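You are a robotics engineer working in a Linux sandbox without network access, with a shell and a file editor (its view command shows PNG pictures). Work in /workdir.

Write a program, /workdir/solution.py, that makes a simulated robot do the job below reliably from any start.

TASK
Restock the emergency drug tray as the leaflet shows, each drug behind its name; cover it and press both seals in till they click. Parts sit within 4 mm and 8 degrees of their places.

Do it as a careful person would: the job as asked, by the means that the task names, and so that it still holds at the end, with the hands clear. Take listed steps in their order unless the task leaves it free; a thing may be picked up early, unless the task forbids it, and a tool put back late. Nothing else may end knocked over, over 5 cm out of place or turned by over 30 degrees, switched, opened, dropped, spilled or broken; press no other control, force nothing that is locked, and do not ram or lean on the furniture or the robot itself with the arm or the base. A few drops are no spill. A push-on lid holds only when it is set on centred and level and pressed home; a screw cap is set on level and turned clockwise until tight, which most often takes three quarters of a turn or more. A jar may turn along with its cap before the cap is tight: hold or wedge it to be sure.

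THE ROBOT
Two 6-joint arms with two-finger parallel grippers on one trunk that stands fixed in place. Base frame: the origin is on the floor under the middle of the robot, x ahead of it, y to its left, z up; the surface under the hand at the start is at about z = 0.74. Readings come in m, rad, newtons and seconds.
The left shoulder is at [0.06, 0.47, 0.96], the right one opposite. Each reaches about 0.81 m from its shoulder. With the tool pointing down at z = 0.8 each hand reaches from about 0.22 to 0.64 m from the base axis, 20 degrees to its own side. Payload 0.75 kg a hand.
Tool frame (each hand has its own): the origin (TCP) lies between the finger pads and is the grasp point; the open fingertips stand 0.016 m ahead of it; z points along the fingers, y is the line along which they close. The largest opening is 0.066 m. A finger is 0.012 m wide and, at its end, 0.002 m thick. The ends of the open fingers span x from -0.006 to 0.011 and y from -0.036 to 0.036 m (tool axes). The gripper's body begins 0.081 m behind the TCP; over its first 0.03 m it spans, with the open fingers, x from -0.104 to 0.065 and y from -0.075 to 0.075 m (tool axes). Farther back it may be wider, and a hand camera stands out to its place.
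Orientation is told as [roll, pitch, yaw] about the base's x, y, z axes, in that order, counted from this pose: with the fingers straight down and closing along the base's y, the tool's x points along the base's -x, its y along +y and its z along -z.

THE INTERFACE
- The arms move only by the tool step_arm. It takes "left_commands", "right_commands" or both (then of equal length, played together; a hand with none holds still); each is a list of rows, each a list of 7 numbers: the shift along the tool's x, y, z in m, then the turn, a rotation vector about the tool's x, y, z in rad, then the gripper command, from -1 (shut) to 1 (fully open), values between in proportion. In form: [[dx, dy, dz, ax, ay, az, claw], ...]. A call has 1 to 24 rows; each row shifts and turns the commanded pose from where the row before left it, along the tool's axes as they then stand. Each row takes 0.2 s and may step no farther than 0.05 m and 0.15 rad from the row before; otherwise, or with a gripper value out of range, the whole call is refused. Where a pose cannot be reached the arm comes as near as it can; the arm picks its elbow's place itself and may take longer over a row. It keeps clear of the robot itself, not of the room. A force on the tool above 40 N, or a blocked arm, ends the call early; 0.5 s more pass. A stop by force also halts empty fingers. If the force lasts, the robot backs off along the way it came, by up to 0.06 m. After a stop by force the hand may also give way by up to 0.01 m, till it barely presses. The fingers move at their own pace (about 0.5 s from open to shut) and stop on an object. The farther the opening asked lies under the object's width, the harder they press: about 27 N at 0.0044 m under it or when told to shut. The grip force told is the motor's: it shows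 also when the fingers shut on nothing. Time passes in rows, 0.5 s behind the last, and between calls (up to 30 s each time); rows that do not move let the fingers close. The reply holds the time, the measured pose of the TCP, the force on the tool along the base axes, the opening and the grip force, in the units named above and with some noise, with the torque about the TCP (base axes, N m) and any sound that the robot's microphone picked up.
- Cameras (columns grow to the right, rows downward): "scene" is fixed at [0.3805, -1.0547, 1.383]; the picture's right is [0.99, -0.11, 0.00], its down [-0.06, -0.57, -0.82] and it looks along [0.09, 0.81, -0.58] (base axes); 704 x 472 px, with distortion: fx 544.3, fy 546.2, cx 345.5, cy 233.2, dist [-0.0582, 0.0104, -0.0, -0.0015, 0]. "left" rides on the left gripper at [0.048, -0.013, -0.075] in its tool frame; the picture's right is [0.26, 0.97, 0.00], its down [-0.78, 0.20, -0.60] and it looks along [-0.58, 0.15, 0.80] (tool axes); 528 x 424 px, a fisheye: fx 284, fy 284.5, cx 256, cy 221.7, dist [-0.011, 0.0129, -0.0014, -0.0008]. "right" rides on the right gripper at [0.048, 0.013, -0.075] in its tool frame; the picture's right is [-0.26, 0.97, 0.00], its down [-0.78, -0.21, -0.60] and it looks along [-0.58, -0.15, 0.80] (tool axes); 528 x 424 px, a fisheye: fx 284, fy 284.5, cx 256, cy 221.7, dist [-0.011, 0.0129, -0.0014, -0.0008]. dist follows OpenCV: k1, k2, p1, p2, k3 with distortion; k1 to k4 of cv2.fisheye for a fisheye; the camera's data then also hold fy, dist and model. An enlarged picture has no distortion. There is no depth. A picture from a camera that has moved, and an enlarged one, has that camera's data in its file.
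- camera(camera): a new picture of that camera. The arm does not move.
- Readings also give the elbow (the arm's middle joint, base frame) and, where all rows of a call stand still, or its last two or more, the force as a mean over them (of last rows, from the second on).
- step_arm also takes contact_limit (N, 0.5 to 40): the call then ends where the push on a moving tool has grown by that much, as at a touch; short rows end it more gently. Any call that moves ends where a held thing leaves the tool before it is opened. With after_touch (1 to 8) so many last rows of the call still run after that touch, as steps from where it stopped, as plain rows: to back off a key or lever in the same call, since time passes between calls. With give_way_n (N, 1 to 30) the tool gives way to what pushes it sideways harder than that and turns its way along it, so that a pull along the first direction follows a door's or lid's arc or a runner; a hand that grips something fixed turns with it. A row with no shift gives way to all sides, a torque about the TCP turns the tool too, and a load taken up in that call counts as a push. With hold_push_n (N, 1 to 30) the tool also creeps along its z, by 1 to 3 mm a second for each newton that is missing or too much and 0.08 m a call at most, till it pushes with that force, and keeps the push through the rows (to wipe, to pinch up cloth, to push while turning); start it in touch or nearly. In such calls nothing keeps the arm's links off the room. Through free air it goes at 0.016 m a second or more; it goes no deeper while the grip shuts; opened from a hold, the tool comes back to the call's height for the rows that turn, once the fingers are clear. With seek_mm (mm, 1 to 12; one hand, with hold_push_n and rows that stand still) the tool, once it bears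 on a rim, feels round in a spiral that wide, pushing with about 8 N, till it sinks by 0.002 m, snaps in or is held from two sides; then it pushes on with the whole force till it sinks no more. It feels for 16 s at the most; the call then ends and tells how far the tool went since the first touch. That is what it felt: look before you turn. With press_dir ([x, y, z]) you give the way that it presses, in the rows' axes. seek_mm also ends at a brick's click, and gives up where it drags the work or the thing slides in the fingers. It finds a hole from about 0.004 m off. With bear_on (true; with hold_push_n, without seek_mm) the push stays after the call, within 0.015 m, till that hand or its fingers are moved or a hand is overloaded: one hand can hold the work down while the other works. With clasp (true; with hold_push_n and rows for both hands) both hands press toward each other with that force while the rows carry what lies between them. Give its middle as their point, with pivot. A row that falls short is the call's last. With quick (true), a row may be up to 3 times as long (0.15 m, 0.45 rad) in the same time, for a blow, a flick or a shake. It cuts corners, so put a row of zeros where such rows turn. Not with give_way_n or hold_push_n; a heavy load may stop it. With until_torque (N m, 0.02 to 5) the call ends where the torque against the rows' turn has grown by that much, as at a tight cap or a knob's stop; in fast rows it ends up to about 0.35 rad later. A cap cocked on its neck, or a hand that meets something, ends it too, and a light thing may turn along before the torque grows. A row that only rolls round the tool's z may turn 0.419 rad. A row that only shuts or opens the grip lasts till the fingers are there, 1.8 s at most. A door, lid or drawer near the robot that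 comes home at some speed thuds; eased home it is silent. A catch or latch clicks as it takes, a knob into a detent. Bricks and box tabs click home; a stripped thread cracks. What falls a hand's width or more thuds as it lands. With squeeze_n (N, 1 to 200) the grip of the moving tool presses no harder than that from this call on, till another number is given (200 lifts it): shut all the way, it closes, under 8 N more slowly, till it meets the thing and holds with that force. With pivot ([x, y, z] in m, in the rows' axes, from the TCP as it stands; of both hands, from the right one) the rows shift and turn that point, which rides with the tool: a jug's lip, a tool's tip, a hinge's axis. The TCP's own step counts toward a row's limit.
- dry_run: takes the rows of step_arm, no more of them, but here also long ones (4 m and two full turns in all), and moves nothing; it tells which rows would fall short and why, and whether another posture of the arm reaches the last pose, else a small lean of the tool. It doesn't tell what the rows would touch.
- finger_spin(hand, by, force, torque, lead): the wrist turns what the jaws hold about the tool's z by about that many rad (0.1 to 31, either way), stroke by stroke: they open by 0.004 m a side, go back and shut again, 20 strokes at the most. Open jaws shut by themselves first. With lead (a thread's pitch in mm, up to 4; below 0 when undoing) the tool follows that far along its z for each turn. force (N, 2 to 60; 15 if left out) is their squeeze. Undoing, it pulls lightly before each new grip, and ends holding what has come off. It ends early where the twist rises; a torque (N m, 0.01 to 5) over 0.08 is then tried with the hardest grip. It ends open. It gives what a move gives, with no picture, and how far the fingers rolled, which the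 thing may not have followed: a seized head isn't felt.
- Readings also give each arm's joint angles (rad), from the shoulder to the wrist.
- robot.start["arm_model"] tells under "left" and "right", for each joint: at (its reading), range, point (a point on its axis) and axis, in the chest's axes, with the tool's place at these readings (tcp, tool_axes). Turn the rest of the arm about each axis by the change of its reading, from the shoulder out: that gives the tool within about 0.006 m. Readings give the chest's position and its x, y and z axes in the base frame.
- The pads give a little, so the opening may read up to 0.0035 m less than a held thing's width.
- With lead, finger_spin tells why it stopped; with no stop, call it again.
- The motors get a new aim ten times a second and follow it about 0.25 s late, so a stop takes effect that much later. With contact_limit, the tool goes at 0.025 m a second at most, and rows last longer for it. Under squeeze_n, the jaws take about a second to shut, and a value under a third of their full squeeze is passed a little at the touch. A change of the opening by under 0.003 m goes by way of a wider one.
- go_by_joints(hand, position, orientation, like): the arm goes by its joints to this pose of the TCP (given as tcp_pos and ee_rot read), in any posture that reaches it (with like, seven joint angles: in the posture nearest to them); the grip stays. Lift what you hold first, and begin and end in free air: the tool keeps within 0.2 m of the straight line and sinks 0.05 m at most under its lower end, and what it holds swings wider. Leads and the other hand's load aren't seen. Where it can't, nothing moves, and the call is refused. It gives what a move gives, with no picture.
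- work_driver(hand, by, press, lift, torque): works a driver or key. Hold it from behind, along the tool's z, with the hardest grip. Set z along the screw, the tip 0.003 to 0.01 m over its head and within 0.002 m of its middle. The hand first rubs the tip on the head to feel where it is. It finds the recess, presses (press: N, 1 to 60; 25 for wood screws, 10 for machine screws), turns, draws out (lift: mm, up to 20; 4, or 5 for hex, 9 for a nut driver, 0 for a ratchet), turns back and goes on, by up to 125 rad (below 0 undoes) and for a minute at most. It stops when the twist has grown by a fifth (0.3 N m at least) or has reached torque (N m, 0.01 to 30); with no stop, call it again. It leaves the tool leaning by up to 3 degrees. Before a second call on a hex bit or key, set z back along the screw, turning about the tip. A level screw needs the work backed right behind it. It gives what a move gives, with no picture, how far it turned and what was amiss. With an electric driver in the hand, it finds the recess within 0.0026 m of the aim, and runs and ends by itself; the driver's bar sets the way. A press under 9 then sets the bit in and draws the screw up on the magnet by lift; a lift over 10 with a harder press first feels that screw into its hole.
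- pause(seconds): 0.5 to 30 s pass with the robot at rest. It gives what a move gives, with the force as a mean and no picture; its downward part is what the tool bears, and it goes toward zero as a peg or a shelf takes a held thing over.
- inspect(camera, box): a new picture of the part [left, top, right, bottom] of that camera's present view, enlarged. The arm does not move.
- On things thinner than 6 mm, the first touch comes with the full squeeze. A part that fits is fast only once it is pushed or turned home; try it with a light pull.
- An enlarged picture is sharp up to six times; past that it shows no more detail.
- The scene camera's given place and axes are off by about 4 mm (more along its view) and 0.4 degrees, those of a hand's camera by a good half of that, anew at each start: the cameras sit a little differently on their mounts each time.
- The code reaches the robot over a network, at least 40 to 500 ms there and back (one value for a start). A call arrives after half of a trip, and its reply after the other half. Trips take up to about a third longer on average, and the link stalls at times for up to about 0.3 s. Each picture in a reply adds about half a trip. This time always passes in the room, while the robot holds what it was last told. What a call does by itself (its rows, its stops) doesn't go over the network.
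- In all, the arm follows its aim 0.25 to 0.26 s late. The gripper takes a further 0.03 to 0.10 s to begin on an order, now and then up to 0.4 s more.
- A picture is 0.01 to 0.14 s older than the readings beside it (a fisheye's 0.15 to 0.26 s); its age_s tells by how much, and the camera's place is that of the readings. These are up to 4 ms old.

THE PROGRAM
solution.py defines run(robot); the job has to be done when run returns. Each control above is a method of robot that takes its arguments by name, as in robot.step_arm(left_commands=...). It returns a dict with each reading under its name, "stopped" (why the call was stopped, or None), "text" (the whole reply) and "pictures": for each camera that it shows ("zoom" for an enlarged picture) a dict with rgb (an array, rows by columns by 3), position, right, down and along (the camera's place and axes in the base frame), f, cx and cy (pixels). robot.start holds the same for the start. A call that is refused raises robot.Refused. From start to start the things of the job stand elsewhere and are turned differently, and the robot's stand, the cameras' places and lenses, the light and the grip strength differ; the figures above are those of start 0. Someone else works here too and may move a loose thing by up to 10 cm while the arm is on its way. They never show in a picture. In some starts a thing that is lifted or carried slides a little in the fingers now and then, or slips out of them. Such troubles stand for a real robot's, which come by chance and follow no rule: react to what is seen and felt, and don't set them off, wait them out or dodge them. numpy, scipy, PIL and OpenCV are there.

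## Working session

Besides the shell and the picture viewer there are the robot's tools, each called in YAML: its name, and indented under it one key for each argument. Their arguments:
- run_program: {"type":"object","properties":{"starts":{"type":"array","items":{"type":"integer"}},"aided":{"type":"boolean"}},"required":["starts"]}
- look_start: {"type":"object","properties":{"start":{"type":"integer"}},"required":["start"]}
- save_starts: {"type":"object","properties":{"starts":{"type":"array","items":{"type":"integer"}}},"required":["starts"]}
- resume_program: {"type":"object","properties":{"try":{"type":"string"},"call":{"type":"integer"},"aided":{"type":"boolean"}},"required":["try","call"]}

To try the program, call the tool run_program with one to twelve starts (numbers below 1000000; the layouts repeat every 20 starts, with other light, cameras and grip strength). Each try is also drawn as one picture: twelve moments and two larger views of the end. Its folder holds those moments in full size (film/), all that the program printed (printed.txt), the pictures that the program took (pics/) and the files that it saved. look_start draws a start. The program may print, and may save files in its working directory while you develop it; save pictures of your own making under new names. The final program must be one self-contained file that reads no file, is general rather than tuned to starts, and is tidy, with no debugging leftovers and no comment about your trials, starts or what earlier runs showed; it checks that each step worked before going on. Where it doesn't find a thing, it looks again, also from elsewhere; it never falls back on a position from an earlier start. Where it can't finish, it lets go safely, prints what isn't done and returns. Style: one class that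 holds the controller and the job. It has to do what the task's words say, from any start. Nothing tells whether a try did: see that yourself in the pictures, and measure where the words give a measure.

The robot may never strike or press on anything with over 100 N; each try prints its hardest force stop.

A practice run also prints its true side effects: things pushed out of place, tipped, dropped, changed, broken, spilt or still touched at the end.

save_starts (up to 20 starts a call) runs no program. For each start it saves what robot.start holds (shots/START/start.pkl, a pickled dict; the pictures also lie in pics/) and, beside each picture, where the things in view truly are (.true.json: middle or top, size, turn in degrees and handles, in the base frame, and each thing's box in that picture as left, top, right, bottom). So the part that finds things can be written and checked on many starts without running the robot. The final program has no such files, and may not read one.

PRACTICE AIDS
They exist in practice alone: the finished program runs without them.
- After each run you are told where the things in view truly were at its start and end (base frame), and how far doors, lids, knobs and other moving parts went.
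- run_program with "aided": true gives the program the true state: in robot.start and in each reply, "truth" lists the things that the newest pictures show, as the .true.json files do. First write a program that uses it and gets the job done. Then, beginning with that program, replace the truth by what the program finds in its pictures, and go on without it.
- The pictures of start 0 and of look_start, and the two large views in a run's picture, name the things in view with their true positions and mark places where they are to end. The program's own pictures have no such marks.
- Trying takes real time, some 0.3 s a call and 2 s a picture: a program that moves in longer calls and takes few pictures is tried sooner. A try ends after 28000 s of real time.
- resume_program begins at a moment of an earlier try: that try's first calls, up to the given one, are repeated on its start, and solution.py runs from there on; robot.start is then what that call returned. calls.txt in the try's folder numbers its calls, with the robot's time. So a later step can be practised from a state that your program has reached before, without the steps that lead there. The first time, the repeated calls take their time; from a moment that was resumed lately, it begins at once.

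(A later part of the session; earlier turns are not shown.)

```bash
cd /workdir; sed -n 1,470p src/40_ctl.py
```

```text
# ---------------------------------------------------------------- the robot and its job

CAMERA_AT = np.array([48, 0, -75]) * MM
OPEN = 66 * MM
REACH = 0.595
FARTHEST = 0.72
STIFFNESS = np.array([200, 200, 200, 25, 25, 25])
PARKED = dict(left=aimed(-0.5, 0.1, [0.30, 0.27, 1.02]), right=aimed(0.0, 0.1, [0.36, -0.50, 1.02]))
# How far a hand's model may be off: joint zeros, the arm's footing and the tool's seat.
MODEL_SPREAD = np.r_[np.array([2, 1, 1, 6, 1.5, 6]) * DEG, [4 * MM] * 3, np.array([0.5, 0.7, 0.3]) * DEG,
                     [1 * MM] * 3, [0.3 * DEG] * 3]
WORK_MIDDLE = np.array([0.45, -0.15, 0.8])
LOOSELY = [50, 50, 50, 9, 9, 17]
# Where to aim beside a mouth, one try after the other: along the hand's heading and to its left.
OFFSETS = np.array([[-0.6, 0, 0], [-1.8, 0, 0], [0.4, -0.6, 0], [-0.7, 0.8, 0], [-1.2, -1, 0], [-3, 0, 0], [1.6, 0, 0]]) * MM
# Where to look for loose parts: hand, middle of the view, heading and tilt.
STATIONS = [("left", (0.39, 0.055), -0.8, 0.15), ("left", (0.53, 0.055), -0.5, 0.3), ("left", (0.36, -0.08), -1.1, 0.3),
            ("left", (0.42, 0.21), -0.3, 0.15), ("left", (0.60, 0.18), -0.6, 0.45), ("right", (0.52, -0.09), 0.8, 0.3),
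            ("right", (0.36, -0.16), 0.6, 0.1), ("right", (0.48, -0.27), 0.1, 0.15), ("right", (0.36, -0.34), -0.2, 0.1),
            ("right", (0.62, -0.12), 0.5, 0.5), ("right", (0.40, 0.05), 1.0, 0.35), ("right", (0.52, -0.42), 0.0, 0.2)]


def raised(pose, height):
    return shift(z=height) @ pose


def heading_of(tool):
    return np.arctan2(-tool[0, 1], tool[1, 1])


def slant_cost(tool):
    """The hand works best leaning a little."""
    return 1.5 * (np.pi - lean_of(tool) - 0.25) ** 2


def around(middle, size):
    return np.asarray(middle) + size * np.array([[x, y, 0] for x in (-1, 0, 1) for y in (-1, 0, 1)])


class Restocker:
    def __init__(self, robot):
        self.robot = robot
        self.state = robot.start
        self.hands = {}
        for side in ("left", "right"):
            chain = make_chain(robot.start["arm_model"][side], np.array(robot.start["chest position"]))
            picture, read = robot.start["pictures"][side], self.read_pose(side)
            mount = inv(read) @ self.given_pose(picture)
            self.hands[side] = Record(
                side=side, chain=chain, angles=chain.at.copy(), command=read, opening=OPEN, parked=False,
                model=np.zeros(18), given_mount=mount, mount=mount, gain=white_balance(picture["rgb"]), lens=picture,
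                lag=np.array([[-4, -19, -7, -4, -6, -6], [4, 7, 9, 4, 3, 6]]) * MM, lead=np.zeros(6),
                load=None, hold=None)
        self.left, self.right = self.hands["left"], self.hands["right"]
        self.tray = self.cover = None
        self.calibrated = self.filled = self.covered = self.clicked = False
        self.loose, self.stocked, self.pinned, self.sealed = [], {}, set(), set()
        self.relay = None
        self.ceiling = TABLE + 102 * MM
        self.take(robot.start)

    # ------------------------------------------------------------ readings and the hand's model

    def read_pose(self, side):
        turn = Rotation.from_euler("xyz", self.state[side + "_ee_rot"]).as_matrix()
        return frame(turn @ DOWNWARD, self.state[side + "_tcp_pos"])

    @staticmethod
    def given_pose(picture):
        axes = np.array([picture["right"], picture["down"], picture["along"]]).T
        return frame(Rotation.from_matrix(axes).as_matrix(), picture["position"])

    def take(self, reply):
        self.state = reply
        self.clicked |= any("heard" in row and ("snap" in row or "click" in row) for row in reply.get("text", "").splitlines())
        for hand in self.hands.values():
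            rough = np.array(reply[hand.side + "_joint angles"])[JOINTS]
            hand.angles = inverse(hand.chain, self.read_pose(hand.side), rough)[0]
        return reply

    def gap(self, hand):
        return self.state[hand.side + "_opening"]

    @staticmethod
    def footing(model):
        return frame(at=WORK_MIDDLE) @ twist(model[6:12]) @ frame(at=-WORK_MIDDLE)

    def tool(self, hand, angles=None, model=None):
        """Where the fingers truly are."""
        angles, model = hand.angles if angles is None else angles, hand.model if model is None else model
        return self.footing(model) @ forward(hand.chain, angles + model[:6]) @ twist(model[12:])

    @staticmethod
    def azimuth(hand, place):
        way = place - hand.chain.points[1]
        return np.arctan2(way[1], way[0])

    def angles_for(self, hand, goal):
        """The joint readings at which the fingers truly are at the goal."""
        model = hand.model
        wanted = inv(self.footing(model)) @ goal @ inv(twist(model[12:]))
        angles, miss = inverse(hand.chain, wanted, posture(hand.chain, wanted))
        if miss > 10 * MM:
            raise RuntimeError(f"the {hand.side} hand cannot reach {goal[:3, 3].round(2)}")
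        return angles - model[:6]

    # ------------------------------------------------------------ moving
    # Friction holds each joint short of its command. hand.lag tells by how much, when the joint turns
    # backward and forward, and every command leads its goal by that much.

    @staticmethod
    def still(hand, count=1):
        return [[0.0] * 6 + [float(np.clip(2 * hand.opening / OPEN - 1, -1, 1))]] * count

    def rows_to(self, hand, goal, stride=35 * MM):
        way = untwist(inv(hand.command) @ goal)
        count = int(max(1, np.ceil(np.linalg.norm(way[:3]) / stride), np.ceil(np.linalg.norm(way[3:]) / 0.13)))
        hand.command = goal
        return [[*(twist(way * k / count)[:3, :3].T @ way[:3] / count).tolist(), *(way[3:] / count).tolist(),
                 self.still(hand)[0][6]] for k in range(count)]

    def leads(self, hand, angles, sense):
        """The lead of each joint for its sense of turning; raising the arm takes more when it is stretched."""
        stretch = np.linalg.norm((carry(forward(hand.chain, angles), 0.6 * WRIST) - hand.chain.points[1])[:2])
        backward = hand.lag[0] * [1, (stretch / 0.49) ** 2, 1, 1, 1, 1]
        return np.where(sense > 0, hand.lag[1], np.where(sense < 0, backward, hand.lead))

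    def anchor(self, hand):
        hand.command = forward(hand.chain, hand.angles + hand.lead)

    def play(self, hand, rows):
        for begin in range(0, len(rows), 24):
            reply = self.take(self.robot.step_arm(**{hand.side + "_commands": rows[begin:begin + 24]}))
            if reply["stopped"]:
                hand.lead = hand.lag.mean(0)
            if reply["stopped"] or "out of reach" in reply["text"]:
                self.anchor(hand)
                break
        if hand.load and self.gap(hand) < 8 * MM:
            name, hand.load = hand.load.name, None
            raise RuntimeError(f"the {name} slipped out of the fingers")
        if reply["stopped"]:
            raise RuntimeError(f"the {hand.side} hand was stopped: {reply['stopped']}")
        return reply

    def go(self, hand, *goals, stride=35 * MM, wait=0, straight=False):
        """Go through the poses. To start straight, the joints first take up their new leads."""
        rows, angles, hand.parked = [], hand.angles, False
        for goal in goals:
            before, angles = angles, self.angles_for(hand, goal)
            turned = angles - before
            hand.lead = self.leads(hand, angles, np.sign(turned) * (np.abs(turned) > 0.002))
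            command = forward(hand.chain, angles + hand.lead)
            if straight or stride < 10 * MM:
                rows += self.rows_to(hand, forward(hand.chain, before + hand.lead))
            if abs(turned[5]) > 2:
                halfway = forward(hand.chain, before + turned / 2)[:3, :3]
                rows += self.rows_to(hand, frame(halfway, (hand.command[:3, 3] + command[:3, 3]) / 2), stride)
            rows += self.rows_to(hand, command, stride)
        self.play(hand, rows + self.still(hand, wait))
        for joint in np.flatnonzero(np.abs(turned) > 0.03):
            hand.lag[int(turned[joint] > 0), joint] += 0.2 * np.clip(angles[joint] - hand.angles[joint], -0.01, 0.01)

    def glide(self, hand, goal, stride=6 * MM):
        """Go on the same way, with the same lead."""
        command = forward(hand.chain, self.angles_for(hand, goal) + hand.lead)
        return self.play(hand, self.rows_to(hand, command, stride))

    def bear_down(self, hand, force):
        """Push straight down from where the fingers are."""
        torques = forward(hand.chain, hand.angles + hand.model[:6], True)[1][:3].T @ (-force * UP)
        command = forward(hand.chain, hand.angles + hand.lead + torques / STIFFNESS)
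        return self.play(hand, self.rows_to(hand, command, 10 * MM) + self.still(hand))

    def home_in(self, hand, goal, point, tolerance, tries):
        """Bring a point of the tool onto its place from above, with every joint ready to go on straight down.

        The same slow approach is repeated, each time corrected by a part of what the one before missed.
        """
        angles = self.angles_for(hand, goal)
        onward = self.angles_for(hand, raised(goal, -10 * MM)) - angles
        sense = np.where(onward > 0, 1, -1)
        run_up = sense * np.maximum(np.abs(onward), 0.012)
        hand.lead = self.leads(hand, angles, sense)
        slack = sense * np.clip(sense * (hand.lead - self.leads(hand, angles, -sense)), 0.006, 0.03)
        for attempt in range(tries):
            end = angles + hand.lead
            rows = self.rows_to(hand, forward(hand.chain, end - run_up - slack)) + self.still(hand)
            for share in (1, 2 / 3, 1 / 3, 0):
                rows += self.rows_to(hand, forward(hand.chain, end - share * run_up))
            self.play(hand, rows)
            miss = carry(goal, point) - carry(self.tool(hand), point)
            if attempt and np.linalg.norm(miss) > (14 * MM if attempt < tries - 1 else 7 * MM):
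                raise RuntimeError(f"something is in the {hand.side} hand's way")
            if not attempt:
                hand.lag[(sense > 0) * 1, range(6)] += 0.3 * np.clip(angles - hand.angles, -0.01, 0.01)
            if np.linalg.norm(miss * [1, 1, 0.3]) < tolerance * (1 + 0.15 * attempt) or attempt == tries - 1:
                return
            hand.lead = hand.lead + (0.5 if attempt else 0.8) * (angles - hand.angles)

    def grip(self, hand, opening):
        hand.opening = opening
        self.play(hand, self.still(hand))

    def aloft(self, hand, tool):
        """The pose above this one at which the fingers and their load clear everything on the table."""
        lowest = carry(tool, GRIPPER_CORNERS)[:, 2].min()
        if hand.load:
            lowest = min(lowest, carry(tool @ hand.hold, hand.load.foot * UP)[2] - hand.load.margin)
        return raised(tool, max(0.0, self.ceiling - lowest))

    def rise(self, hand, wait=0):
        tool = self.tool(hand)
        above = self.aloft(hand, tool)
        if above[2, 3] > tool[2, 3] + 5 * MM:
            self.go(hand, above, stride=20 * MM, wait=wait, straight=True)

    def travel(self, hand, goal):
        """Go to the pose by way of the free air above, and come to rest there."""
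        other = self.left if hand is self.right else self.right
        self.park(other)
        self.rise(hand)
        goal = self.aloft(hand, goal)
        for attempt in range(4):
            if attempt > 1 or hand.angles[4] < 0 or abs(self.angles_for(hand, goal) - hand.angles)[3] > 2.6:
                self.swing(hand, goal)
            self.go(hand, goal, wait=2)
            if np.abs(untwist(inv(goal) @ self.tool(hand)) * [1, 1, 1, 0.3, 0.3, 0.3]).max() < 15 * MM:
                return
            self.anchor(hand)
        raise RuntimeError(f"the {hand.side} hand does not get to {goal[:3, 3].round(2)}")

    def swing(self, hand, goal):
        """Change the arm's posture by its joints, well above everything."""
        tool = self.tool(hand)
        self.go(hand, raised(tool, max(5 * MM, self.ceiling + 90 * MM - tool[2, 3])))
        angles = self.angles_for(hand, raised(goal, max(0.0, self.ceiling + 90 * MM - goal[2, 3])))
        pose = forward(hand.chain, angles)
        turn = Rotation.from_matrix(pose[:3, :3] @ DOWNWARD).as_euler("xyz")
        self.take(self.robot.go_by_joints(hand=hand.side, position=pose[:3, 3].tolist(), orientation=turn.tolist(),
                                          like=np.insert(angles, 2, 0).tolist()))
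        hand.command = self.read_pose(hand.side)

    def park(self, hand):
        if not hand.parked:
            self.rise(hand)
            self.go(hand, PARKED[hand.side])
            hand.parked = True

    # ------------------------------------------------------------ looking

    def view_of(self, hand, picture):
        angles = inverse(hand.chain, self.given_pose(picture) @ inv(hand.given_mount), hand.angles)[0]
        view = make_view(picture, hand.gain, self.tool(hand, angles) @ hand.mount)
        view.angles, view.hand, view.tool = angles, hand, self.tool(hand, angles)
        return view

    def look(self, hand, points=None):
        """A picture of the hand's camera, enlarged to the part that holds the points."""
        if points is None:
            return self.view_of(hand, self.robot.camera(camera=hand.side)["pictures"][hand.side])
        lens = make_view(hand.lens, 1, self.tool(hand) @ hand.mount)
        pixels = np.clip(project(lens, points), [70, 0], lens.size - [70, 60])
        low, high = pixels.min(0) - 12, pixels.max(0) + 12
        half = min(max(45, (high - low).max() / 2), lens.size.min() / 2)
        middle = np.clip((low + high) / 2, half, lens.size - half)
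        box = [int(round(value)) for value in (*(middle - half), *(middle + half))]
        return self.view_of(hand, self.robot.inspect(camera=hand.side, box=box)["pictures"]["zoom"])

    def view_from(self, hand, target, heading, tilt, distance=0.26):
        """Move the camera to where it sees the target clear of the fingers."""
        pose = aimed(heading, tilt)
        sight = CAMERA_AT + distance * np.array([-0.24, 0, 0.97])
        self.travel(hand, frame(at=target - carry(pose, sight)) @ pose)

    # ------------------------------------------------------------ learning where the hands truly are

    def seat_camera(self, hand):
        """Find how the camera sits on the gripper, from the fingers that it sees."""
        picture, outline = hand.lens, finger_outline(self.gap(hand))
        for tilt in (0.4, -0.2, None):
            found = fit(make_view(picture, hand.gain, hand.given_mount), lambda eye: outline, np.eye(4),
                        [2.5] * 3 + [0.25] * 3, (25, 16, 10, 6, 4, 3), about=frame(at=CAMERA_AT))
            if found.share > 0.7 and found.strain < 4:
                hand.mount = inv(found.pose) @ hand.given_mount
                return
            if tilt is not None:
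                self.go(hand, PARKED[hand.side] @ twist([0, 0, 0, 0, tilt, 0]), wait=2)
                picture = self.robot.camera(camera=hand.side)["pictures"][hand.side]

    def solve_models(self, sights):
        """Fit both hands' models, and the tray's place, to what the cameras saw of the tray."""
        hands = list(self.hands.values())
        noise = np.array([0.3 * MM] * 3 + [0.1 * DEG] * 3)

        def unpack(x):
            models = {hand.side: x[18 * k:18 * k + 18] * MODEL_SPREAD for k, hand in enumerate(hands)}
            return models, yawed(x[38], [x[36], x[37], FOAM])

        def misses(x):
            models, tray = unpack(x)
            return [untwist(inv(self.tool(sight.hand, sight.angles, models[sight.hand.side]) @ sight.hand.mount)
                            @ tray @ inv(sight.tray)) / noise for sight in sights]

        start = np.r_[(*(hand.model / MODEL_SPREAD for hand in hands), self.tray[:2, 3], yaw_of(self.tray))]
        best = least_squares(lambda x: np.concatenate([*misses(x), x[:36]]), start, x_scale="jac", max_nfev=15).x
        models, self.tray = unpack(best)
        for hand in hands:
            hand.model = models[hand.side]
        return np.abs(misses(best)).max()

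    def calibrate(self):
        """Look at the tray from several sides with each hand; its print serves as the gauge."""
        sights = []

        def add(view):
            tray = self.seek_tray(view)
            if tray is not None:
                sights.append(Record(hand=view.hand, angles=view.angles, tray=inv(view.pose) @ tray))
                return self.solve_models(sights)
            return 0.0

        for hand in self.hands.values():
            self.seat_camera(hand)
        add(self.view_of(self.right, self.right.lens))
        if self.tray is None:
            self.find_tray()
        for _ in range(3):
            worst = 0.0
            for heading, tilt in ((-0.9, 0.05), (-0.4, 0.5), (0.3, 0.55), (0.8, 0.15)):
                middle = self.tray[:3, 3]
                self.view_from(self.right, middle, self.azimuth(self.right, middle) + heading, tilt, 0.25)
                worst = max(worst, add(self.look(self.right, around(middle, 0.13))))
            for place, heading, tilt in (([0.45, 0.0, 0.95], -1.6, 0.55), ([0.36, -0.02, 0.97], -1.1, 0.45),
                                         ([0.30, -0.08, 0.93], -0.6, 0.5), ([0.42, -0.08, 0.87], -1.2, 0.8)):
                self.travel(self.left, aimed(heading, tilt, place))
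                worst = max(worst, add(self.look(self.left, around(self.tray[:3, 3], 0.14))))
            if worst < 8 and all(sum(sight.hand is hand for sight in sights) >= 3 for hand in self.hands.values()):
                self.calibrated = True
                return
            sights.clear()
        raise RuntimeError("the views of the tray do not agree")

    # ------------------------------------------------------------ finding things

    def stocked_parts(self):
        return [Record(name=name, pose=self.tray @ pose) for (name, _, _), pose in self.stocked.items()]

    def part_solids_but(self, one):
        return [body for part in self.loose + self.stocked_parts() if part is not one for body in part_solids(part)]

    def load_solids(self, hand):
        if hand.load and hand.load.name in SHAPES:
            return part_solids(Record(name=hand.load.name, pose=self.tool(hand) @ hand.hold))
        if hand.load or self.covered:
            return cover_screens(self.tool(hand) @ hand.hold if hand.load else self.cover)
        return []

    def match_tray(self, view, start, spread, reaches):
        """The tray's pose as this picture shows it, or None."""
        outline = np.vstack([NAME_OUTLINE] + [pocket_outline(*pocket) for pocket in POCKETS if pocket not in self.stocked]
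                            + [lug_outline(carry(inv(start), view.pose[:3, 3]), end) for end in {-1, 1} - self.pinned])
        screens = [body for part in self.stocked_parts() for body in part_solids(part)] + self.load_solids(view.hand)
        found = fit(view, lambda eye: outline, start, spread, reaches, screens=screens, about=frame(
            start[:3, :3], carry(start, np.clip(carry(inv(start), view.tool[:3, 3]), [-0.13, -0.09, 0], [0.13, 0.09, 0]))))
        if found.count < 40 or found.share < 0.55 - 0.2 * ramp(found.count, 60, 120):
            return None
        self.tray = yawed(yaw_of(found.pose), [*found.pose[:2, 3], FOAM])
        if self.covered:
            self.cover = self.tray @ COVER_SEAT
        return found.pose

    def seek_tray(self, view):
        """Match the tray where it was last seen, or else anywhere in the picture."""
        def starts():
            if self.tray is not None:
                yield self.tray
            yield from find_pattern(view, NAME_PATCHES, FOAM, [0.48, -0.22], 0.34)

        for start in starts():
            rough = fit(view, lambda eye: NAME_OUTLINE, start, LOOSELY, (20, 14, 9, 6))
            pose = self.match_tray(view, rough.pose, LOOSELY, (6, 4, 3)) if rough.count > 60 else None
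            if pose is not None:
                return pose
        return None

    def find_tray(self):
        for x, y, heading in ((0.47, -0.26, 0.1), (0.47, -0.14, 0.7), (0.47, -0.38, -0.3)):
            self.view_from(self.right, np.array([x, y, FOAM]), heading, 0.15, 0.30)
            if self.seek_tray(self.look(self.right)) is not None:
                return
        raise RuntimeError("the tray is not to be seen")

    def over_tray(self, place):
        return gaps(np.r_[place[:2], TABLE + MM], tray_solids(self.tray)) < 0

    def standing_in(self, view, name, depth):
        """The parts of this name that the picture shows upright, outside the tray."""
        found = []
        for start in spot(view, name, standing_poses(name), outline_for(name)):
            match = fit(view, outline_for(name), start, [4, 4, depth, 0.3, 0.3, 0.01 if SHAPES[name].is_round else 10],
                        (9, 6, 4, 3))
            place = match.pose[:3, 3]
            if match.share > (0.7 if name == "seal" else 0.6) and match.count > 30 and place[0] < FARTHEST \
                    and not self.over_tray(place) and all(np.linalg.norm(place - part.pose[:3, 3]) > 15 * MM for part in found):
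                found.append(Record(name=name, pose=yawed(yaw_of(match.pose), place), astray=False))
        return found

    def note(self, view, depth):
        """Enter the parts that the picture shows in the list of loose ones; gives their entries."""
        entries = []
        for part in (part for name in dict.fromkeys(self.wanted()) for part in self.standing_in(view, name, depth)):
            known = [old for old in self.loose if np.linalg.norm((old.pose - part.pose)[:2, 3]) < 14 * MM]
            if not known:
                self.loose.append(part)
                entries.append(part)
            elif known[0].name == part.name and not known[0].astray:
                turn = yaw_of(known[0].pose if SHAPES[part.name].is_round else part.pose)
                known[0].pose = yawed(turn, part.pose[:3, 3])
                entries.append(known[0])
        return entries

    def wanted(self):
        return [pocket[0] for pocket in POCKETS if pocket not in self.stocked] + ["seal"] * (2 - len(self.pinned))

    def missing(self, name):
        return self.wanted().count(name) > sum(part.name == name for part in self.loose)

    def survey(self):
        """Look over the table until all the parts that are still wanted have been seen."""
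        self.loose, self.relay, views = [], None, []
        for side, (x, y), heading, tilt in STATIONS:
            self.view_from(self.hands[side], np.array([x, y, BOARD + 40 * MM]), heading, tilt, 0.27)
            views.append(self.look(self.hands[side], around([x, y, BOARD + 40 * MM], 0.1)))
            self.note(views[-1], 1)
            if not any(map(self.missing, SHAPES)):
                return
        for name in filter(self.missing, SHAPES):
            self.find_astray(views, name)

    def match_astray(self, view, part):
        """The part as the picture shows it near this pose, however it lies or leans; or None."""
        axis, eye = part.pose[:3, 2], view.pose[:3, 3]
        screens = self.part_solids_but(part)
        match = fit(view, outline_for(part.name, True, True), part.pose, [5, 5, 4, 6, 10, 10], (14, 9, 6, 4, 3),
                    about=yawed(np.arctan2(axis[1], axis[0]), middle_of(part)), screens=screens)
        found = Record(name=part.name, pose=match.pose, astray=True, worth=match.count * match.share ** 3)
        middle = middle_of(found)
        sunk = max(0.0, TABLE + SHAPES[part.name].width / 2 - middle[2])
        found.pose = frame(at=(eye - middle) * sunk / (eye - middle)[2]) @ found.pose
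        is_free = gaps(middle, screens + tray_solids(self.tray)) > 3 * MM and middle[0] < FARTHEST
        return found if match.share > 0.55 and match.count > 40 and match.strain < 4 and is_free else None

    def find_astray(self, views, name):
        """Search the pictures for parts of this name that have fallen over or onto the tray."""
        known, found = self.part_solids_but(None), []
        for view, floor, stances in product(views, (BOARD, FOAM), (lying_poses(name), standing_poses(name))):
            def may_be(place):
                return (place[0] < FARTHEST and self.over_tray(place) == (floor == FOAM)
                        and not is_hidden(place, view.pose[:3, 3], known))

            starts = spot(view, name, [raised(stance, floor - BOARD) for stance in stances], outline_for(name, True, True), may_be)
            found += [self.match_astray(view, Record(name=name, pose=start)) for start in starts]
        for part in sorted(filter(None, found), key=lambda part: -part.worth):
            if self.missing(name) and gaps(middle_of(part), self.part_solids_but(None)) > 3 * MM:
                self.loose.append(part)

    def is_still_there(self, hand, part):
```

```bash
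cd /workdir; sed -n 471,924p src/40_ctl.py
```

```text
        """Take a close look at a part and correct its pose."""
        shape = SHAPES[part.name]
        view = self.look(hand, around(carry(part.pose, (shape.grip if part.astray else shape.height) * UP), 55 * MM))
        if not part.astray:
            return any(entry is part for entry in self.note(view, 2))
        found = self.match_astray(view, part)
        part.pose = (found or part).pose
        return found is not None

    def match_load(self, hand, view):
        """Find how the load now sits between the fingers."""
        outline_of, pad = hand.load.outline_of, view.tool @ frame(at=PAD)
        spread, best = [3, 0.5, 3, 0.6, 5, 0.6], None
        for x, z, pitch in [(0, 0, 0)] + [(x, z, pitch) for x in (0, -4, 4) for z in (0, 5, 10, 15) for pitch in (0, -12, 12)]:
            start = pad @ twist([x * MM, 0, z * MM, 0, pitch * DEG, 0]) @ inv(pad) @ view.tool @ hand.hold
            found = fit(view, outline_of, start, spread, (16, 10, 6, 4, 3), about=pad)
            if best is None or found.count > best.count:
                best = found
            if best.share > 0.7:
                break
        if best.share < 0.45:
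            raise RuntimeError(f"the {hand.load.name} cannot be made out between the fingers")
        hand.hold = inv(view.tool) @ best.pose

    # ------------------------------------------------------------ choosing how to hold things

    def obstacles(self, near, without=None):
        parts = [part for part in self.loose + self.stocked_parts()
                 if part is not without and np.linalg.norm((part.pose - near)[:2, 3]) < 0.2]
        solids = [body for part in parts for body in part_solids(part)] + [solid(np.eye(4), 9, 9, 0, TABLE - MM)]
        return solids + (cover_solids(self.cover) if self.cover is not None else [])

    def effort(self, hand, tool, points, solids):
        """How awkward a pose of the tool is; endless where it is out of reach or too near something."""
        arm = carry(tool, WRIST) - hand.chain.points[1]
        reach = max(np.linalg.norm(arm), np.linalg.norm(arm + (self.ceiling + 30 * MM - tool[2, 3]) * UP))
        if not 0.22 < reach < REACH or tool[2, 2] > -0.35:
            return np.inf
        shoulder, _, swivel, bend, roll = np.abs(posture(hand.chain, tool)[1:])
        if shoulder > 1.17 or swivel > 2 or not 0.22 < bend < 2.05 or roll > 2.8:
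            return np.inf
        room = gaps(carry(tool, points), solids).min()
        strain = 0.1 * roll + 0.3 * ramp(reach, REACH - 0.02, REACH) + 0.3 * ramp(bend, 0.45, 0.22)
        return np.inf if room < 2 * MM else (4 * MM / room) ** 2 + strain

    def best_goal(self, hand, hold, width, goals, part=None):
        """Of the poses at which a part may be left, the easiest with this hold, and its effort."""
        points, solids = gripper_points(width + 7 * MM), self.obstacles(goals[0][1], part)
        if not self.over_tray(goals[0][1][:3, 3]):
            solids += tray_solids(self.tray)
        return min(((extra + self.effort(hand, goal @ inv(hold), points, solids), goal) for extra, goal in goals),
                   key=by_cost)

    def best_hold(self, hand, part, goals):
        """The easiest hold that takes the part from where it is to one of the goals, and its effort."""
        shape, is_seal = SHAPES[part.name], part.name == "seal"
        solids, grasps, best = self.obstacles(part.pose, part) + tray_solids(self.tray), [], (np.inf, None)
        points = {size: gripper_points(size + 13 * MM) for size in (shape.length, shape.width)}
        turns = np.arange(-180, 180, 10 if shape.is_round else 90) * DEG if shape.is_round or part.astray else [0.0]
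        spins = [yawed(turn) for turn in turns]
        for tilt in np.arange(-2.45, 2.5, 0.1) if part.astray else np.arange(0.075, 0.95 if is_seal else 0.7, 0.075):
            leaning, options = aimed(np.pi / 2, tilt, shape.grip * UP) @ frame(at=-PAD), []
            for turn, spin in zip(turns, spins):
                tool = part.pose @ spin @ leaning
                if tool[2, 2] < -0.55 and abs(tool[2, 1]) < 0.35:
                    hold = inv(spin @ leaning)
                    cost = slant_cost(tool) + (4 * tool[2, 1] ** 2 if is_seal or part.astray else 0.1 * turn ** 2)
                    options.append((cost + self.effort(hand, tool, points[breadth(shape, hold)], solids), hold))
            grasps += sorted(options, key=by_cost)[:1]
        for cost, hold in sorted(grasps, key=by_cost):
            if cost < best[0]:
                more, goal = self.best_goal(hand, hold, breadth(shape, hold), goals, part)
                best = min(best, (cost + more + slant_cost(goal @ inv(hold)), hold), key=by_cost)
        return best

    def best_pick(self, parts, goals):
        """The effort, hand and part with which one of the parts is best taken to one of the goals."""
        return min(((self.best_hold(hand, part, goals)[0], hand, part) for hand in self.hands.values() for part in parts),
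                   key=by_cost)

    def lying_spots(self, part, goals):
        """Poses in which to lay a fallen part on bare table so that it can be taken on from there to one of the goals."""
        shape, axis, spots = SHAPES[part.name], part.pose[:3, 2], []
        level = twist([0, 0, 0, *(unit(np.cross(UP, axis)) * (np.pi / 2 - lean_of(part.pose)))]) @ frame(part.pose[:3, :3])
        place = self.free_spots()[0][1][:3, 3] + (shape.length if abs(level[2, 0]) > 0.7 else shape.width) / 2 * UP
        others, self.loose = self.loose, [other for other in self.loose if other is not part]
        for turn in np.arange(0, 360, 30) * DEG:
            laid = Record(name=part.name, pose=yawed(turn, place) @ level @ shift(z=-shape.height / 2), astray=True)
            spots.append((self.best_pick([laid], goals)[0], laid.pose))
        self.loose = others
        return spots

    def on_tray(self, goals):
        return [(extra, self.tray @ goal) for extra, goal in goals]

    @staticmethod
    def spun(pose, cost_of_turn):
        return [(cost_of_turn * abs(turn), pose @ yawed(turn)) for turn in np.arange(-180, 180, 10) * DEG]

    # ------------------------------------------------------------ handling parts

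    def fetch(self, name, goals):
        """Get a part into a hand that can leave it at one of the goals, by way of the table if need be."""
        parts = [part for part in self.loose if part.name == name]
        parts = [part for part in parts if self.over_tray(middle_of(part))] or parts
        if not parts:
            raise RuntimeError(f"no {name} is to be seen")
        for _ in range(4):
            cost, hand, part = self.best_pick(parts, goals)
            if np.isfinite(cost) if name == "seal" else cost < 1.8 and not is_lying(part):
                self.pick(hand, part, goals)
                return hand
            spots = goals if name == "seal" else self.free_spots()
            cost, hand, part = self.best_pick(parts, spots)
            if not np.isfinite(cost) and any(map(is_lying, parts)):
                part = next(filter(is_lying, parts))
                spots = self.lying_spots(part, spots)
                hand = self.best_pick([part], spots)[1]
            self.pick(hand, part, spots)
            self.set_down(hand, spots)
            parts = self.loose[-1:]
        raise RuntimeError(f"no hand can take the {name} to its place")

    def pick(self, hand, part, goals):
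        shape = SHAPES[part.name]
        for _ in range(3):
            cost, hold = self.best_hold(hand, part, goals)
            if not np.isfinite(cost):
                raise RuntimeError(f"there is no way to take the {part.name}")
            hand.opening, before = breadth(shape, hold) + 13 * MM, part.pose
            self.travel(hand, part.pose @ inv(hold))
            if not self.is_still_there(hand, part):
                raise RuntimeError(f"the {part.name} is no longer where it was")
            if np.linalg.norm((part.pose - before)[:2, 3]) < 7 * MM:
                break
        ends = carry(part.pose, np.outer([shape.foot, shape.height], UP))[:, 2]
        bulge = shape.length / 2 * np.sin(lean_of(part.pose))
        self.reach_down(hand, part.pose @ inv(hold), ends.max() + bulge - carry(part.pose, shape.grip * UP)[2] + 8 * MM)
        load = Record(name=part.name, outline_of=outline_for(part.name, True, part.astray), foot=shape.foot,
                      margin=bulge + max(0.0, ends[0] - ends[1]), astray=part.astray)
        self.seize(hand, load, part.pose, breadth(shape, hold))
        self.loose = [other for other in self.loose if other is not part]
        self.go(hand, raised(self.tool(hand), 12 * MM - shape.foot), stride=7 * MM)

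    def reach_down(self, hand, grasp, clear):
        self.go(hand, self.aloft(hand, raised(grasp, clear + 8 * MM)), raised(grasp, clear + 8 * MM), stride=20 * MM)
        self.home_in(hand, raised(grasp, clear), PAD, 1.2 * MM, 4)
        self.glide(hand, grasp, 7 * MM)

    def seize(self, hand, load, pose, width):
        self.grip(hand, 0)
        if not -4 * MM < self.gap(hand) - width < 2 * MM:
            self.grip(hand, width + 10 * MM)
            raise RuntimeError(f"the fingers did not close on the {load.name}")
        load.held, load.origin = self.gap(hand), pose
        hand.load, hand.hold = load, inv(self.tool(hand)) @ pose
        hand.hold[:3, 3] -= np.array([0, carry(hand.hold, carry(inv(hand.hold), PAD) * UP)[1], 0])

    def release(self, hand, room=8 * MM):
        held, hand.load = hand.load.held, None
        self.grip(hand, held + room)

    def look_at_load(self, hand, *points):
        pose = self.tool(hand) @ hand.hold
        size = 40 * MM if hand.load.name in SHAPES else 110 * MM
        return self.look(hand, np.vstack([around(carry(pose, hand.load.foot * UP), size),
                                          carry(self.tool(hand), [[0, 0, -30 * MM]]), *points]))

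    def set_down(self, hand, goals):
        """Leave the load at one of the goals, outside the tray."""
        load, goal = hand.load, self.easiest(hand, goals)
        clear = 24 * MM if load.name == "seal" else 12 * MM
        self.travel(hand, goal @ inv(hand.hold))
        self.go(hand, raised(goal, clear) @ inv(hand.hold), stride=20 * MM, wait=2)
        self.match_load(hand, self.look_at_load(hand))
        if load.name == "seal":
            self.home_in(hand, raised(goal, clear) @ inv(hand.hold), carry(hand.hold, load.foot * UP), 0.7 * MM, 5)
            self.glide(hand, goal @ inv(hand.hold))
        else:
            self.go(hand, raised(goal, -2 * MM) @ inv(hand.hold), stride=5 * MM)
        pose = frame(goal[:3, :3], [*(self.tool(hand) @ hand.hold)[:2, 3], goal[2, 3]])
        self.release(hand)
        if load.name == "cover":
            self.cover = pose
        else:
            self.loose.append(Record(name=load.name, pose=pose, astray=lean_of(pose) > 0.05))
        self.rise(hand)

    def free_spots(self):
        """Poses on bare table that both hands reach."""
        middle = np.array([0.34, -0.11, TABLE])
        if self.relay is None:
            self.view_from(self.left, middle, -1.1, 0.45, 0.25)
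            view = self.look(self.left, around(middle, 0.11))
            self.note(view, 1)
            colours, places = top_view(view, middle, TABLE, 0.12, 3 * MM)
            bare = cv2.medianBlur((likeness(to_hsv(colours), BOARD_BLUE) < 0.5).astype(np.uint8), 3)
            self.relay = places, cv2.distanceTransform(bare, cv2.DIST_L2, 3) * 3 * MM
        places, room = self.relay
        solids = tray_solids(self.tray) + [body for part in self.loose for body in part_solids(part)]
        room = np.minimum(np.minimum(room + 15 * MM, gaps(places + 5 * MM * UP, solids)), 50 * MM)
        room = np.where(places[..., 0] > 0.303, room - 0.15 * np.linalg.norm(places - [0.3, -0.09, TABLE], axis=2), -1)
        return self.spun(yawed(-np.pi / 2, places.reshape(-1, 3)[room.argmax()]), 0.2)

    def insert(self, hand, goals, depth, entry, clear):
        """Lower the load into the tray until it is entry deep; gives the goal it goes to and the tool's pose there.

        The goals are poses in the tray's frame, and they lie depth below the mouth.
        """
        foot = hand.load.foot * UP
        for offset in OFFSETS:
            goal = inv(self.tray) @ self.easiest(hand, self.on_tray(goals))
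            self.travel(hand, self.tray @ goal @ inv(hand.hold))
            view = self.look_at_load(hand, around((self.tray @ goal)[:3, 3], 70 * MM))
            self.match_load(hand, view)
            tray = self.match_tray(view, self.tray, [4, 4, 2, 0.5, 0.5, 1.5], (16, 10, 6, 4, 3))
            if tray is None:
                self.find_tray()
                continue
            goal = inv(self.tray) @ self.easiest(hand, self.on_tray(goals))
            self.go(hand, self.aloft(hand, tray @ goal @ inv(hand.hold)),
                    raised(tray @ goal, depth + clear + 5 * MM) @ inv(hand.hold), stride=15 * MM, wait=2)
            view = self.look_at_load(hand)
            self.match_load(hand, view)
            closer = self.match_tray(view, tray, [1.5, 1.5, 1, 0.2, 0.2, 0.2], (10, 6, 4, 3))
            seat = (tray if closer is None else closer) @ goal @ inv(hand.hold)
            seat = frame(at=carry(yawed(heading_of(seat)), offset)) @ seat
            self.home_in(hand, raised(seat, depth + clear), carry(hand.hold, foot), 0.7 * MM, 5)
            self.glide(hand, raised(seat, depth - entry))
            if (self.tool(hand) - seat)[2, 3] < depth - entry + 3 * MM:
                return goal, seat
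        raise RuntimeError(f"the {hand.load.name} does not go into its place")

    def easiest(self, hand, goals):
        cost, goal = self.best_goal(hand, hand.hold, hand.load.held, goals)
        if not np.isfinite(cost):
            raise RuntimeError(f"the {hand.load.name} cannot be put in its place as it is held")
        return goal

    def stock(self, pocket):
        name, x, y = pocket
        slot = shift(x * MM, y * MM, -POCKET_DEPTH)
        goals = self.spun(slot, 0.15) if SHAPES[name].is_round else [(0.0, slot)]
        hand = self.fetch(name, self.on_tray(goals))
        goal, seat = self.insert(hand, goals, POCKET_DEPTH, 7 * MM, 2.5 * MM)
        self.glide(hand, raised(seat, -MM))
        self.release(hand)
        self.stocked[pocket] = goal
        self.rise(hand)

    # ------------------------------------------------------------ the cover

    def match_cover(self, view, starts, spread):
        for start in starts:
            found = fit(view, cover_outline, start, spread, (24, 16, 10, 6, 4, 3))
            if found.count > 60 and found.share > 0.55:
                return found.pose
        return None

    def find_cover(self):
        stations = [(0.44, -0.575, -0.2), (0.44, -0.48, 0.0), (0.42, -0.66, -0.5), (0.54, -0.57, 0.3)]
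        stations.insert(4 if self.cover is None else 0, (*(self.tray if self.cover is None else self.cover)[:2, 3], 0.3))
        for x, y, heading in stations:
            self.view_from(self.right, np.array([x, y, BOARD + COVER_HEIGHT]), heading, 0.1, 0.27)
            view = self.look(self.right, around([x, y, BOARD + COVER_HEIGHT], 0.17))
            pose = self.match_cover(view, spot_cover(view, [x, y]), [15, 15, 15, 3, 3, 8])
            if pose is not None:
                self.cover = yawed(wrap(yaw_of(pose), np.pi), pose[:3, 3])
                return
        raise RuntimeError("the cover is not to be seen")

    def pick_cover(self):
        hand, hold = self.right, inv(aimed(0, 0.1, 12 * MM * UP) @ frame(at=-PAD))
        hand.opening = 34 * MM
        self.travel(hand, raised(self.cover, 50 * MM) @ inv(hold))
        view = self.look(hand, around(self.cover[:3, 3], 75 * MM))
        pose = self.match_cover(view, [self.cover], [4, 4, 2, 3, 3, 2])
        if pose is None:
            raise RuntimeError("the cover is no longer where it was")
        self.cover = yawed(yaw_of(pose), pose[:3, 3])
        self.reach_down(hand, self.cover @ inv(hold), 20 * MM)
        load = Record(name="cover", outline_of=cover_outline, foot=-COVER_HEIGHT, margin=25 * MM, astray=False)
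        self.seize(hand, load, self.cover, 16 * MM)
        self.cover = None
        self.go(hand, raised(self.tool(hand), 25 * MM), stride=7 * MM)

    def put_cover(self):
        hand, skirt = self.right, COVER_HEIGHT - COVER_SEAT[2, 3]
        self.find_cover()
        self.pick_cover()
        _, seat = self.insert(hand, [(0.0, COVER_SEAT), (0.0, COVER_SEAT @ yawed(np.pi))], skirt, 10 * MM, 4 * MM)
        self.glide(hand, raised(seat, -3 * MM))
        self.release(hand, 45 * MM)
        self.cover, self.ceiling = self.tray @ COVER_SEAT, FOAM + 105 * MM
        self.go(hand, raised(seat, 60 * MM), stride=20 * MM, straight=True)
        if not self.cover_sits():
            raise RuntimeError("the cover does not sit on the tray")

    def cover_sits(self):
        self.covered = True
        self.view_from(self.right, carry(self.tray, COVER_SEAT[:3, 3]), self.azimuth(self.right, self.tray[:3, 3]), 0.1, 0.24)
        view = self.look(self.right, around(carry(self.tray, COVER_SEAT[:3, 3]), 0.16))
        tray = self.seek_tray(view)
        cover = None if tray is None else self.match_cover(view, [tray @ COVER_SEAT], [6, 6, 10, 3, 3, 3])
        self.covered = cover is not None and np.abs(
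            carry(inv(tray @ COVER_SEAT) @ cover, around([0, 0, 0], 0.1)) - around([0, 0, 0], 0.1)).max() < 4.5 * MM
        return self.covered

    # ------------------------------------------------------------ the seals

    def put_seal(self, end):
        goals = self.spun(shift(end * LUG, 0, SEAL_SEAT + 8 * MM), 0)
        hand = self.fetch("seal", self.on_tray(goals))
        goal, seat = self.insert(hand, goals, 12 * MM, 10 * MM, 2.5 * MM)
        self.glide(hand, raised(seat, -2 * MM))
        self.release(hand, 10 * MM)
        self.pinned.add(end)
        self.rise(hand)

    def press_seal(self, end):
        top = SEAL_SEAT + SHAPES["seal"].height
        points, solids = gripper_points(0), cover_solids(self.cover)

        def pressing(place, heading, tilt):
            return aimed(heading, tilt, place) @ shift(-(4 + 4 * ramp(tilt, 0, 0.05)) * MM, 0, -TIP)

        place = carry(self.tray, [end * (LUG + MM), 0, top])
        cost, hand, tool = min(((self.effort(hand, tool, points, solids) + 8 * tilt, hand, tool)
                                for hand in self.hands.values() for tilt in np.arange(0, 0.9, 0.05)
                                for tool in (pressing(place, heading, tilt) for heading in np.arange(-180, 180, 10) * DEG)),
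                               key=by_cost)
        hand.opening = 0
        self.travel(hand, tool)
        before = self.tray
        self.check_seal(hand, end)
        if np.linalg.norm((self.tray - before)[:2, 3]) > 10 * MM:
            raise RuntimeError("the tray is no longer where it was")
        tool = self.tray @ inv(before) @ tool
        self.clicked = False
        self.reach_down(hand, raised(tool, 5 * MM), 15 * MM)
        for force in (12, 16, 20):
            if not self.clicked:
                self.bear_down(hand, force)
        miss = (self.tool(hand) - tool)[:3, 3]
        self.go(hand, raised(tool, 20 * MM), stride=12 * MM, straight=True)
        self.rise(hand, 2)
        self.check_seal(hand, end)
        was_home = abs(miss[2]) < 1.5 * MM and np.linalg.norm(miss) < 6 * MM
        if not (self.clicked or was_home):
            raise RuntimeError("a seal did not click home")
        self.sealed.add(end)

    def check_seal(self, hand, end):
        """See that the seal stands in its lug."""
        view = self.look(hand, around(carry(self.tray, [end * 125 * MM, 0, 10 * MM]), 70 * MM))
        tray = self.match_tray(view, self.tray, [4, 4, 2, 0.5, 0.5, 1.5], (16, 10, 6, 4, 3))
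        if tray is None:
            self.find_tray()
            raise RuntimeError("the tray is no longer where it was")
        seat = tray @ shift(end * LUG, 0, SEAL_SEAT + 2 * MM)
        if fit(view, outline_for("seal"), seat, [0.5, 0.5, 5, 1, 1, 0.01], (16, 10, 6, 4, 3)).share < 0.5:
            self.pinned.discard(end)
            raise RuntimeError("a seal is not in its lug")

    # ------------------------------------------------------------ the job

    def check_tray(self):
        """See which pockets hold their drug, seated; those that should but do not seem to get further looks."""
        slots = {pocket: shift(pocket[1] * MM, pocket[2] * MM, -POCKET_DEPTH) for pocket in POCKETS}
        self.right.opening, seated = OPEN, set()
        for x, y, distance in ((-55, 10, 0.27), (45, 0, 0.27), (-10, 20, 0.31)):
            target = carry(self.tray, np.array([x, y, 32]) * MM)
            self.view_from(self.right, target, yaw_of(self.tray) + np.pi / 2, 0.4, distance)
            view = self.look(self.right, around(raised(self.tray, 30 * MM)[:3, 3], 0.13))
            tray = self.seek_tray(view)
            if tray is None:
                self.find_tray()
                continue
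            solids = {pocket: part_solids(Record(name=pocket[0], pose=tray @ slots[pocket])) for pocket in self.stocked}
            seated |= {pocket for pocket in POCKETS if self.sits(
                view, pocket[0], tray @ slots[pocket], [solids[other][0] for other in solids if other != pocket])}
            if seated >= set(self.stocked):
                break
        self.stocked = {pocket: slots[pocket] for pocket in seated}

    @staticmethod
    def sits(view, name, pose, screens):
        found = fit(view, outline_for(name), pose, [1.5, 1.5, 1, 1, 1, 0.01 if SHAPES[name].is_round else 2], (8, 5, 3),
                    screens=screens)
        top = SHAPES[name].height * UP
        return found.count > 24 and found.share > 0.45 and np.linalg.norm(carry(found.pose, top) - carry(pose, top)) < 5 * MM

    def free_hands(self):
        """Stand drugs on the table; put a fallen one, a seal or the cover back where it was taken from."""
        for hand in self.hands.values():
            if hand.load:
                self.rise(hand)
                goes_back = hand.load.astray or hand.load.name in ("seal", "cover")
                self.set_down(hand, [(0.0, hand.load.origin)] if goes_back else self.free_spots())

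    def fill_tray(self):
        for pocket in POCKETS:
            if pocket not in self.stocked:
                self.stock(pocket)
        self.check_tray()
        if len(self.stocked) < len(POCKETS):
            raise RuntimeError("not every drug sits in its pocket")
        self.filled = True

    def work(self):
        """Take the job on from wherever it stands."""
        self.free_hands()
        if not self.calibrated:
            self.calibrate()
        elif not self.filled:
            self.check_tray()
        if not self.filled:
            self.survey()
            self.fill_tray()
        if not self.covered:
            self.put_cover()
        if len(self.pinned) < 2:
            self.survey()
        for end in (-1, 1):
            if end not in self.pinned:
                self.put_seal(end)
            if end not in self.sealed:
                self.press_seal(end)

    def undone(self):
        return ([f"{pocket[0]} into its pocket" for pocket in POCKETS if pocket not in self.stocked]
                + ["the cover onto the tray"] * (not self.covered) + ["a seal into its lug"] * (2 - len(self.sealed)))

    def succeeds(self, step, *arguments):
        try:
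            step(*arguments)
            return True
        except (RuntimeError, self.robot.Refused) as trouble:
            self.report(trouble)
            return False

    def report(self, trouble):
        print("Trouble:", trouble)

    def run(self):
        """Work on after a trouble for as long as the job still gets further; then clear the hands."""
        fewest, failures = len(self.undone()), 0
        while failures < 4 and not self.succeeds(self.work):
            failures = 1 if len(self.undone()) < fewest else failures + 1
            fewest = min(fewest, len(self.undone()))
        self.succeeds(self.free_hands)
        for hand in self.hands.values():
            self.succeeds(self.park, hand)
        print("Not done: " + ", ".join(self.undone()) if self.undone() else "The tray is stocked, covered and sealed.")
```

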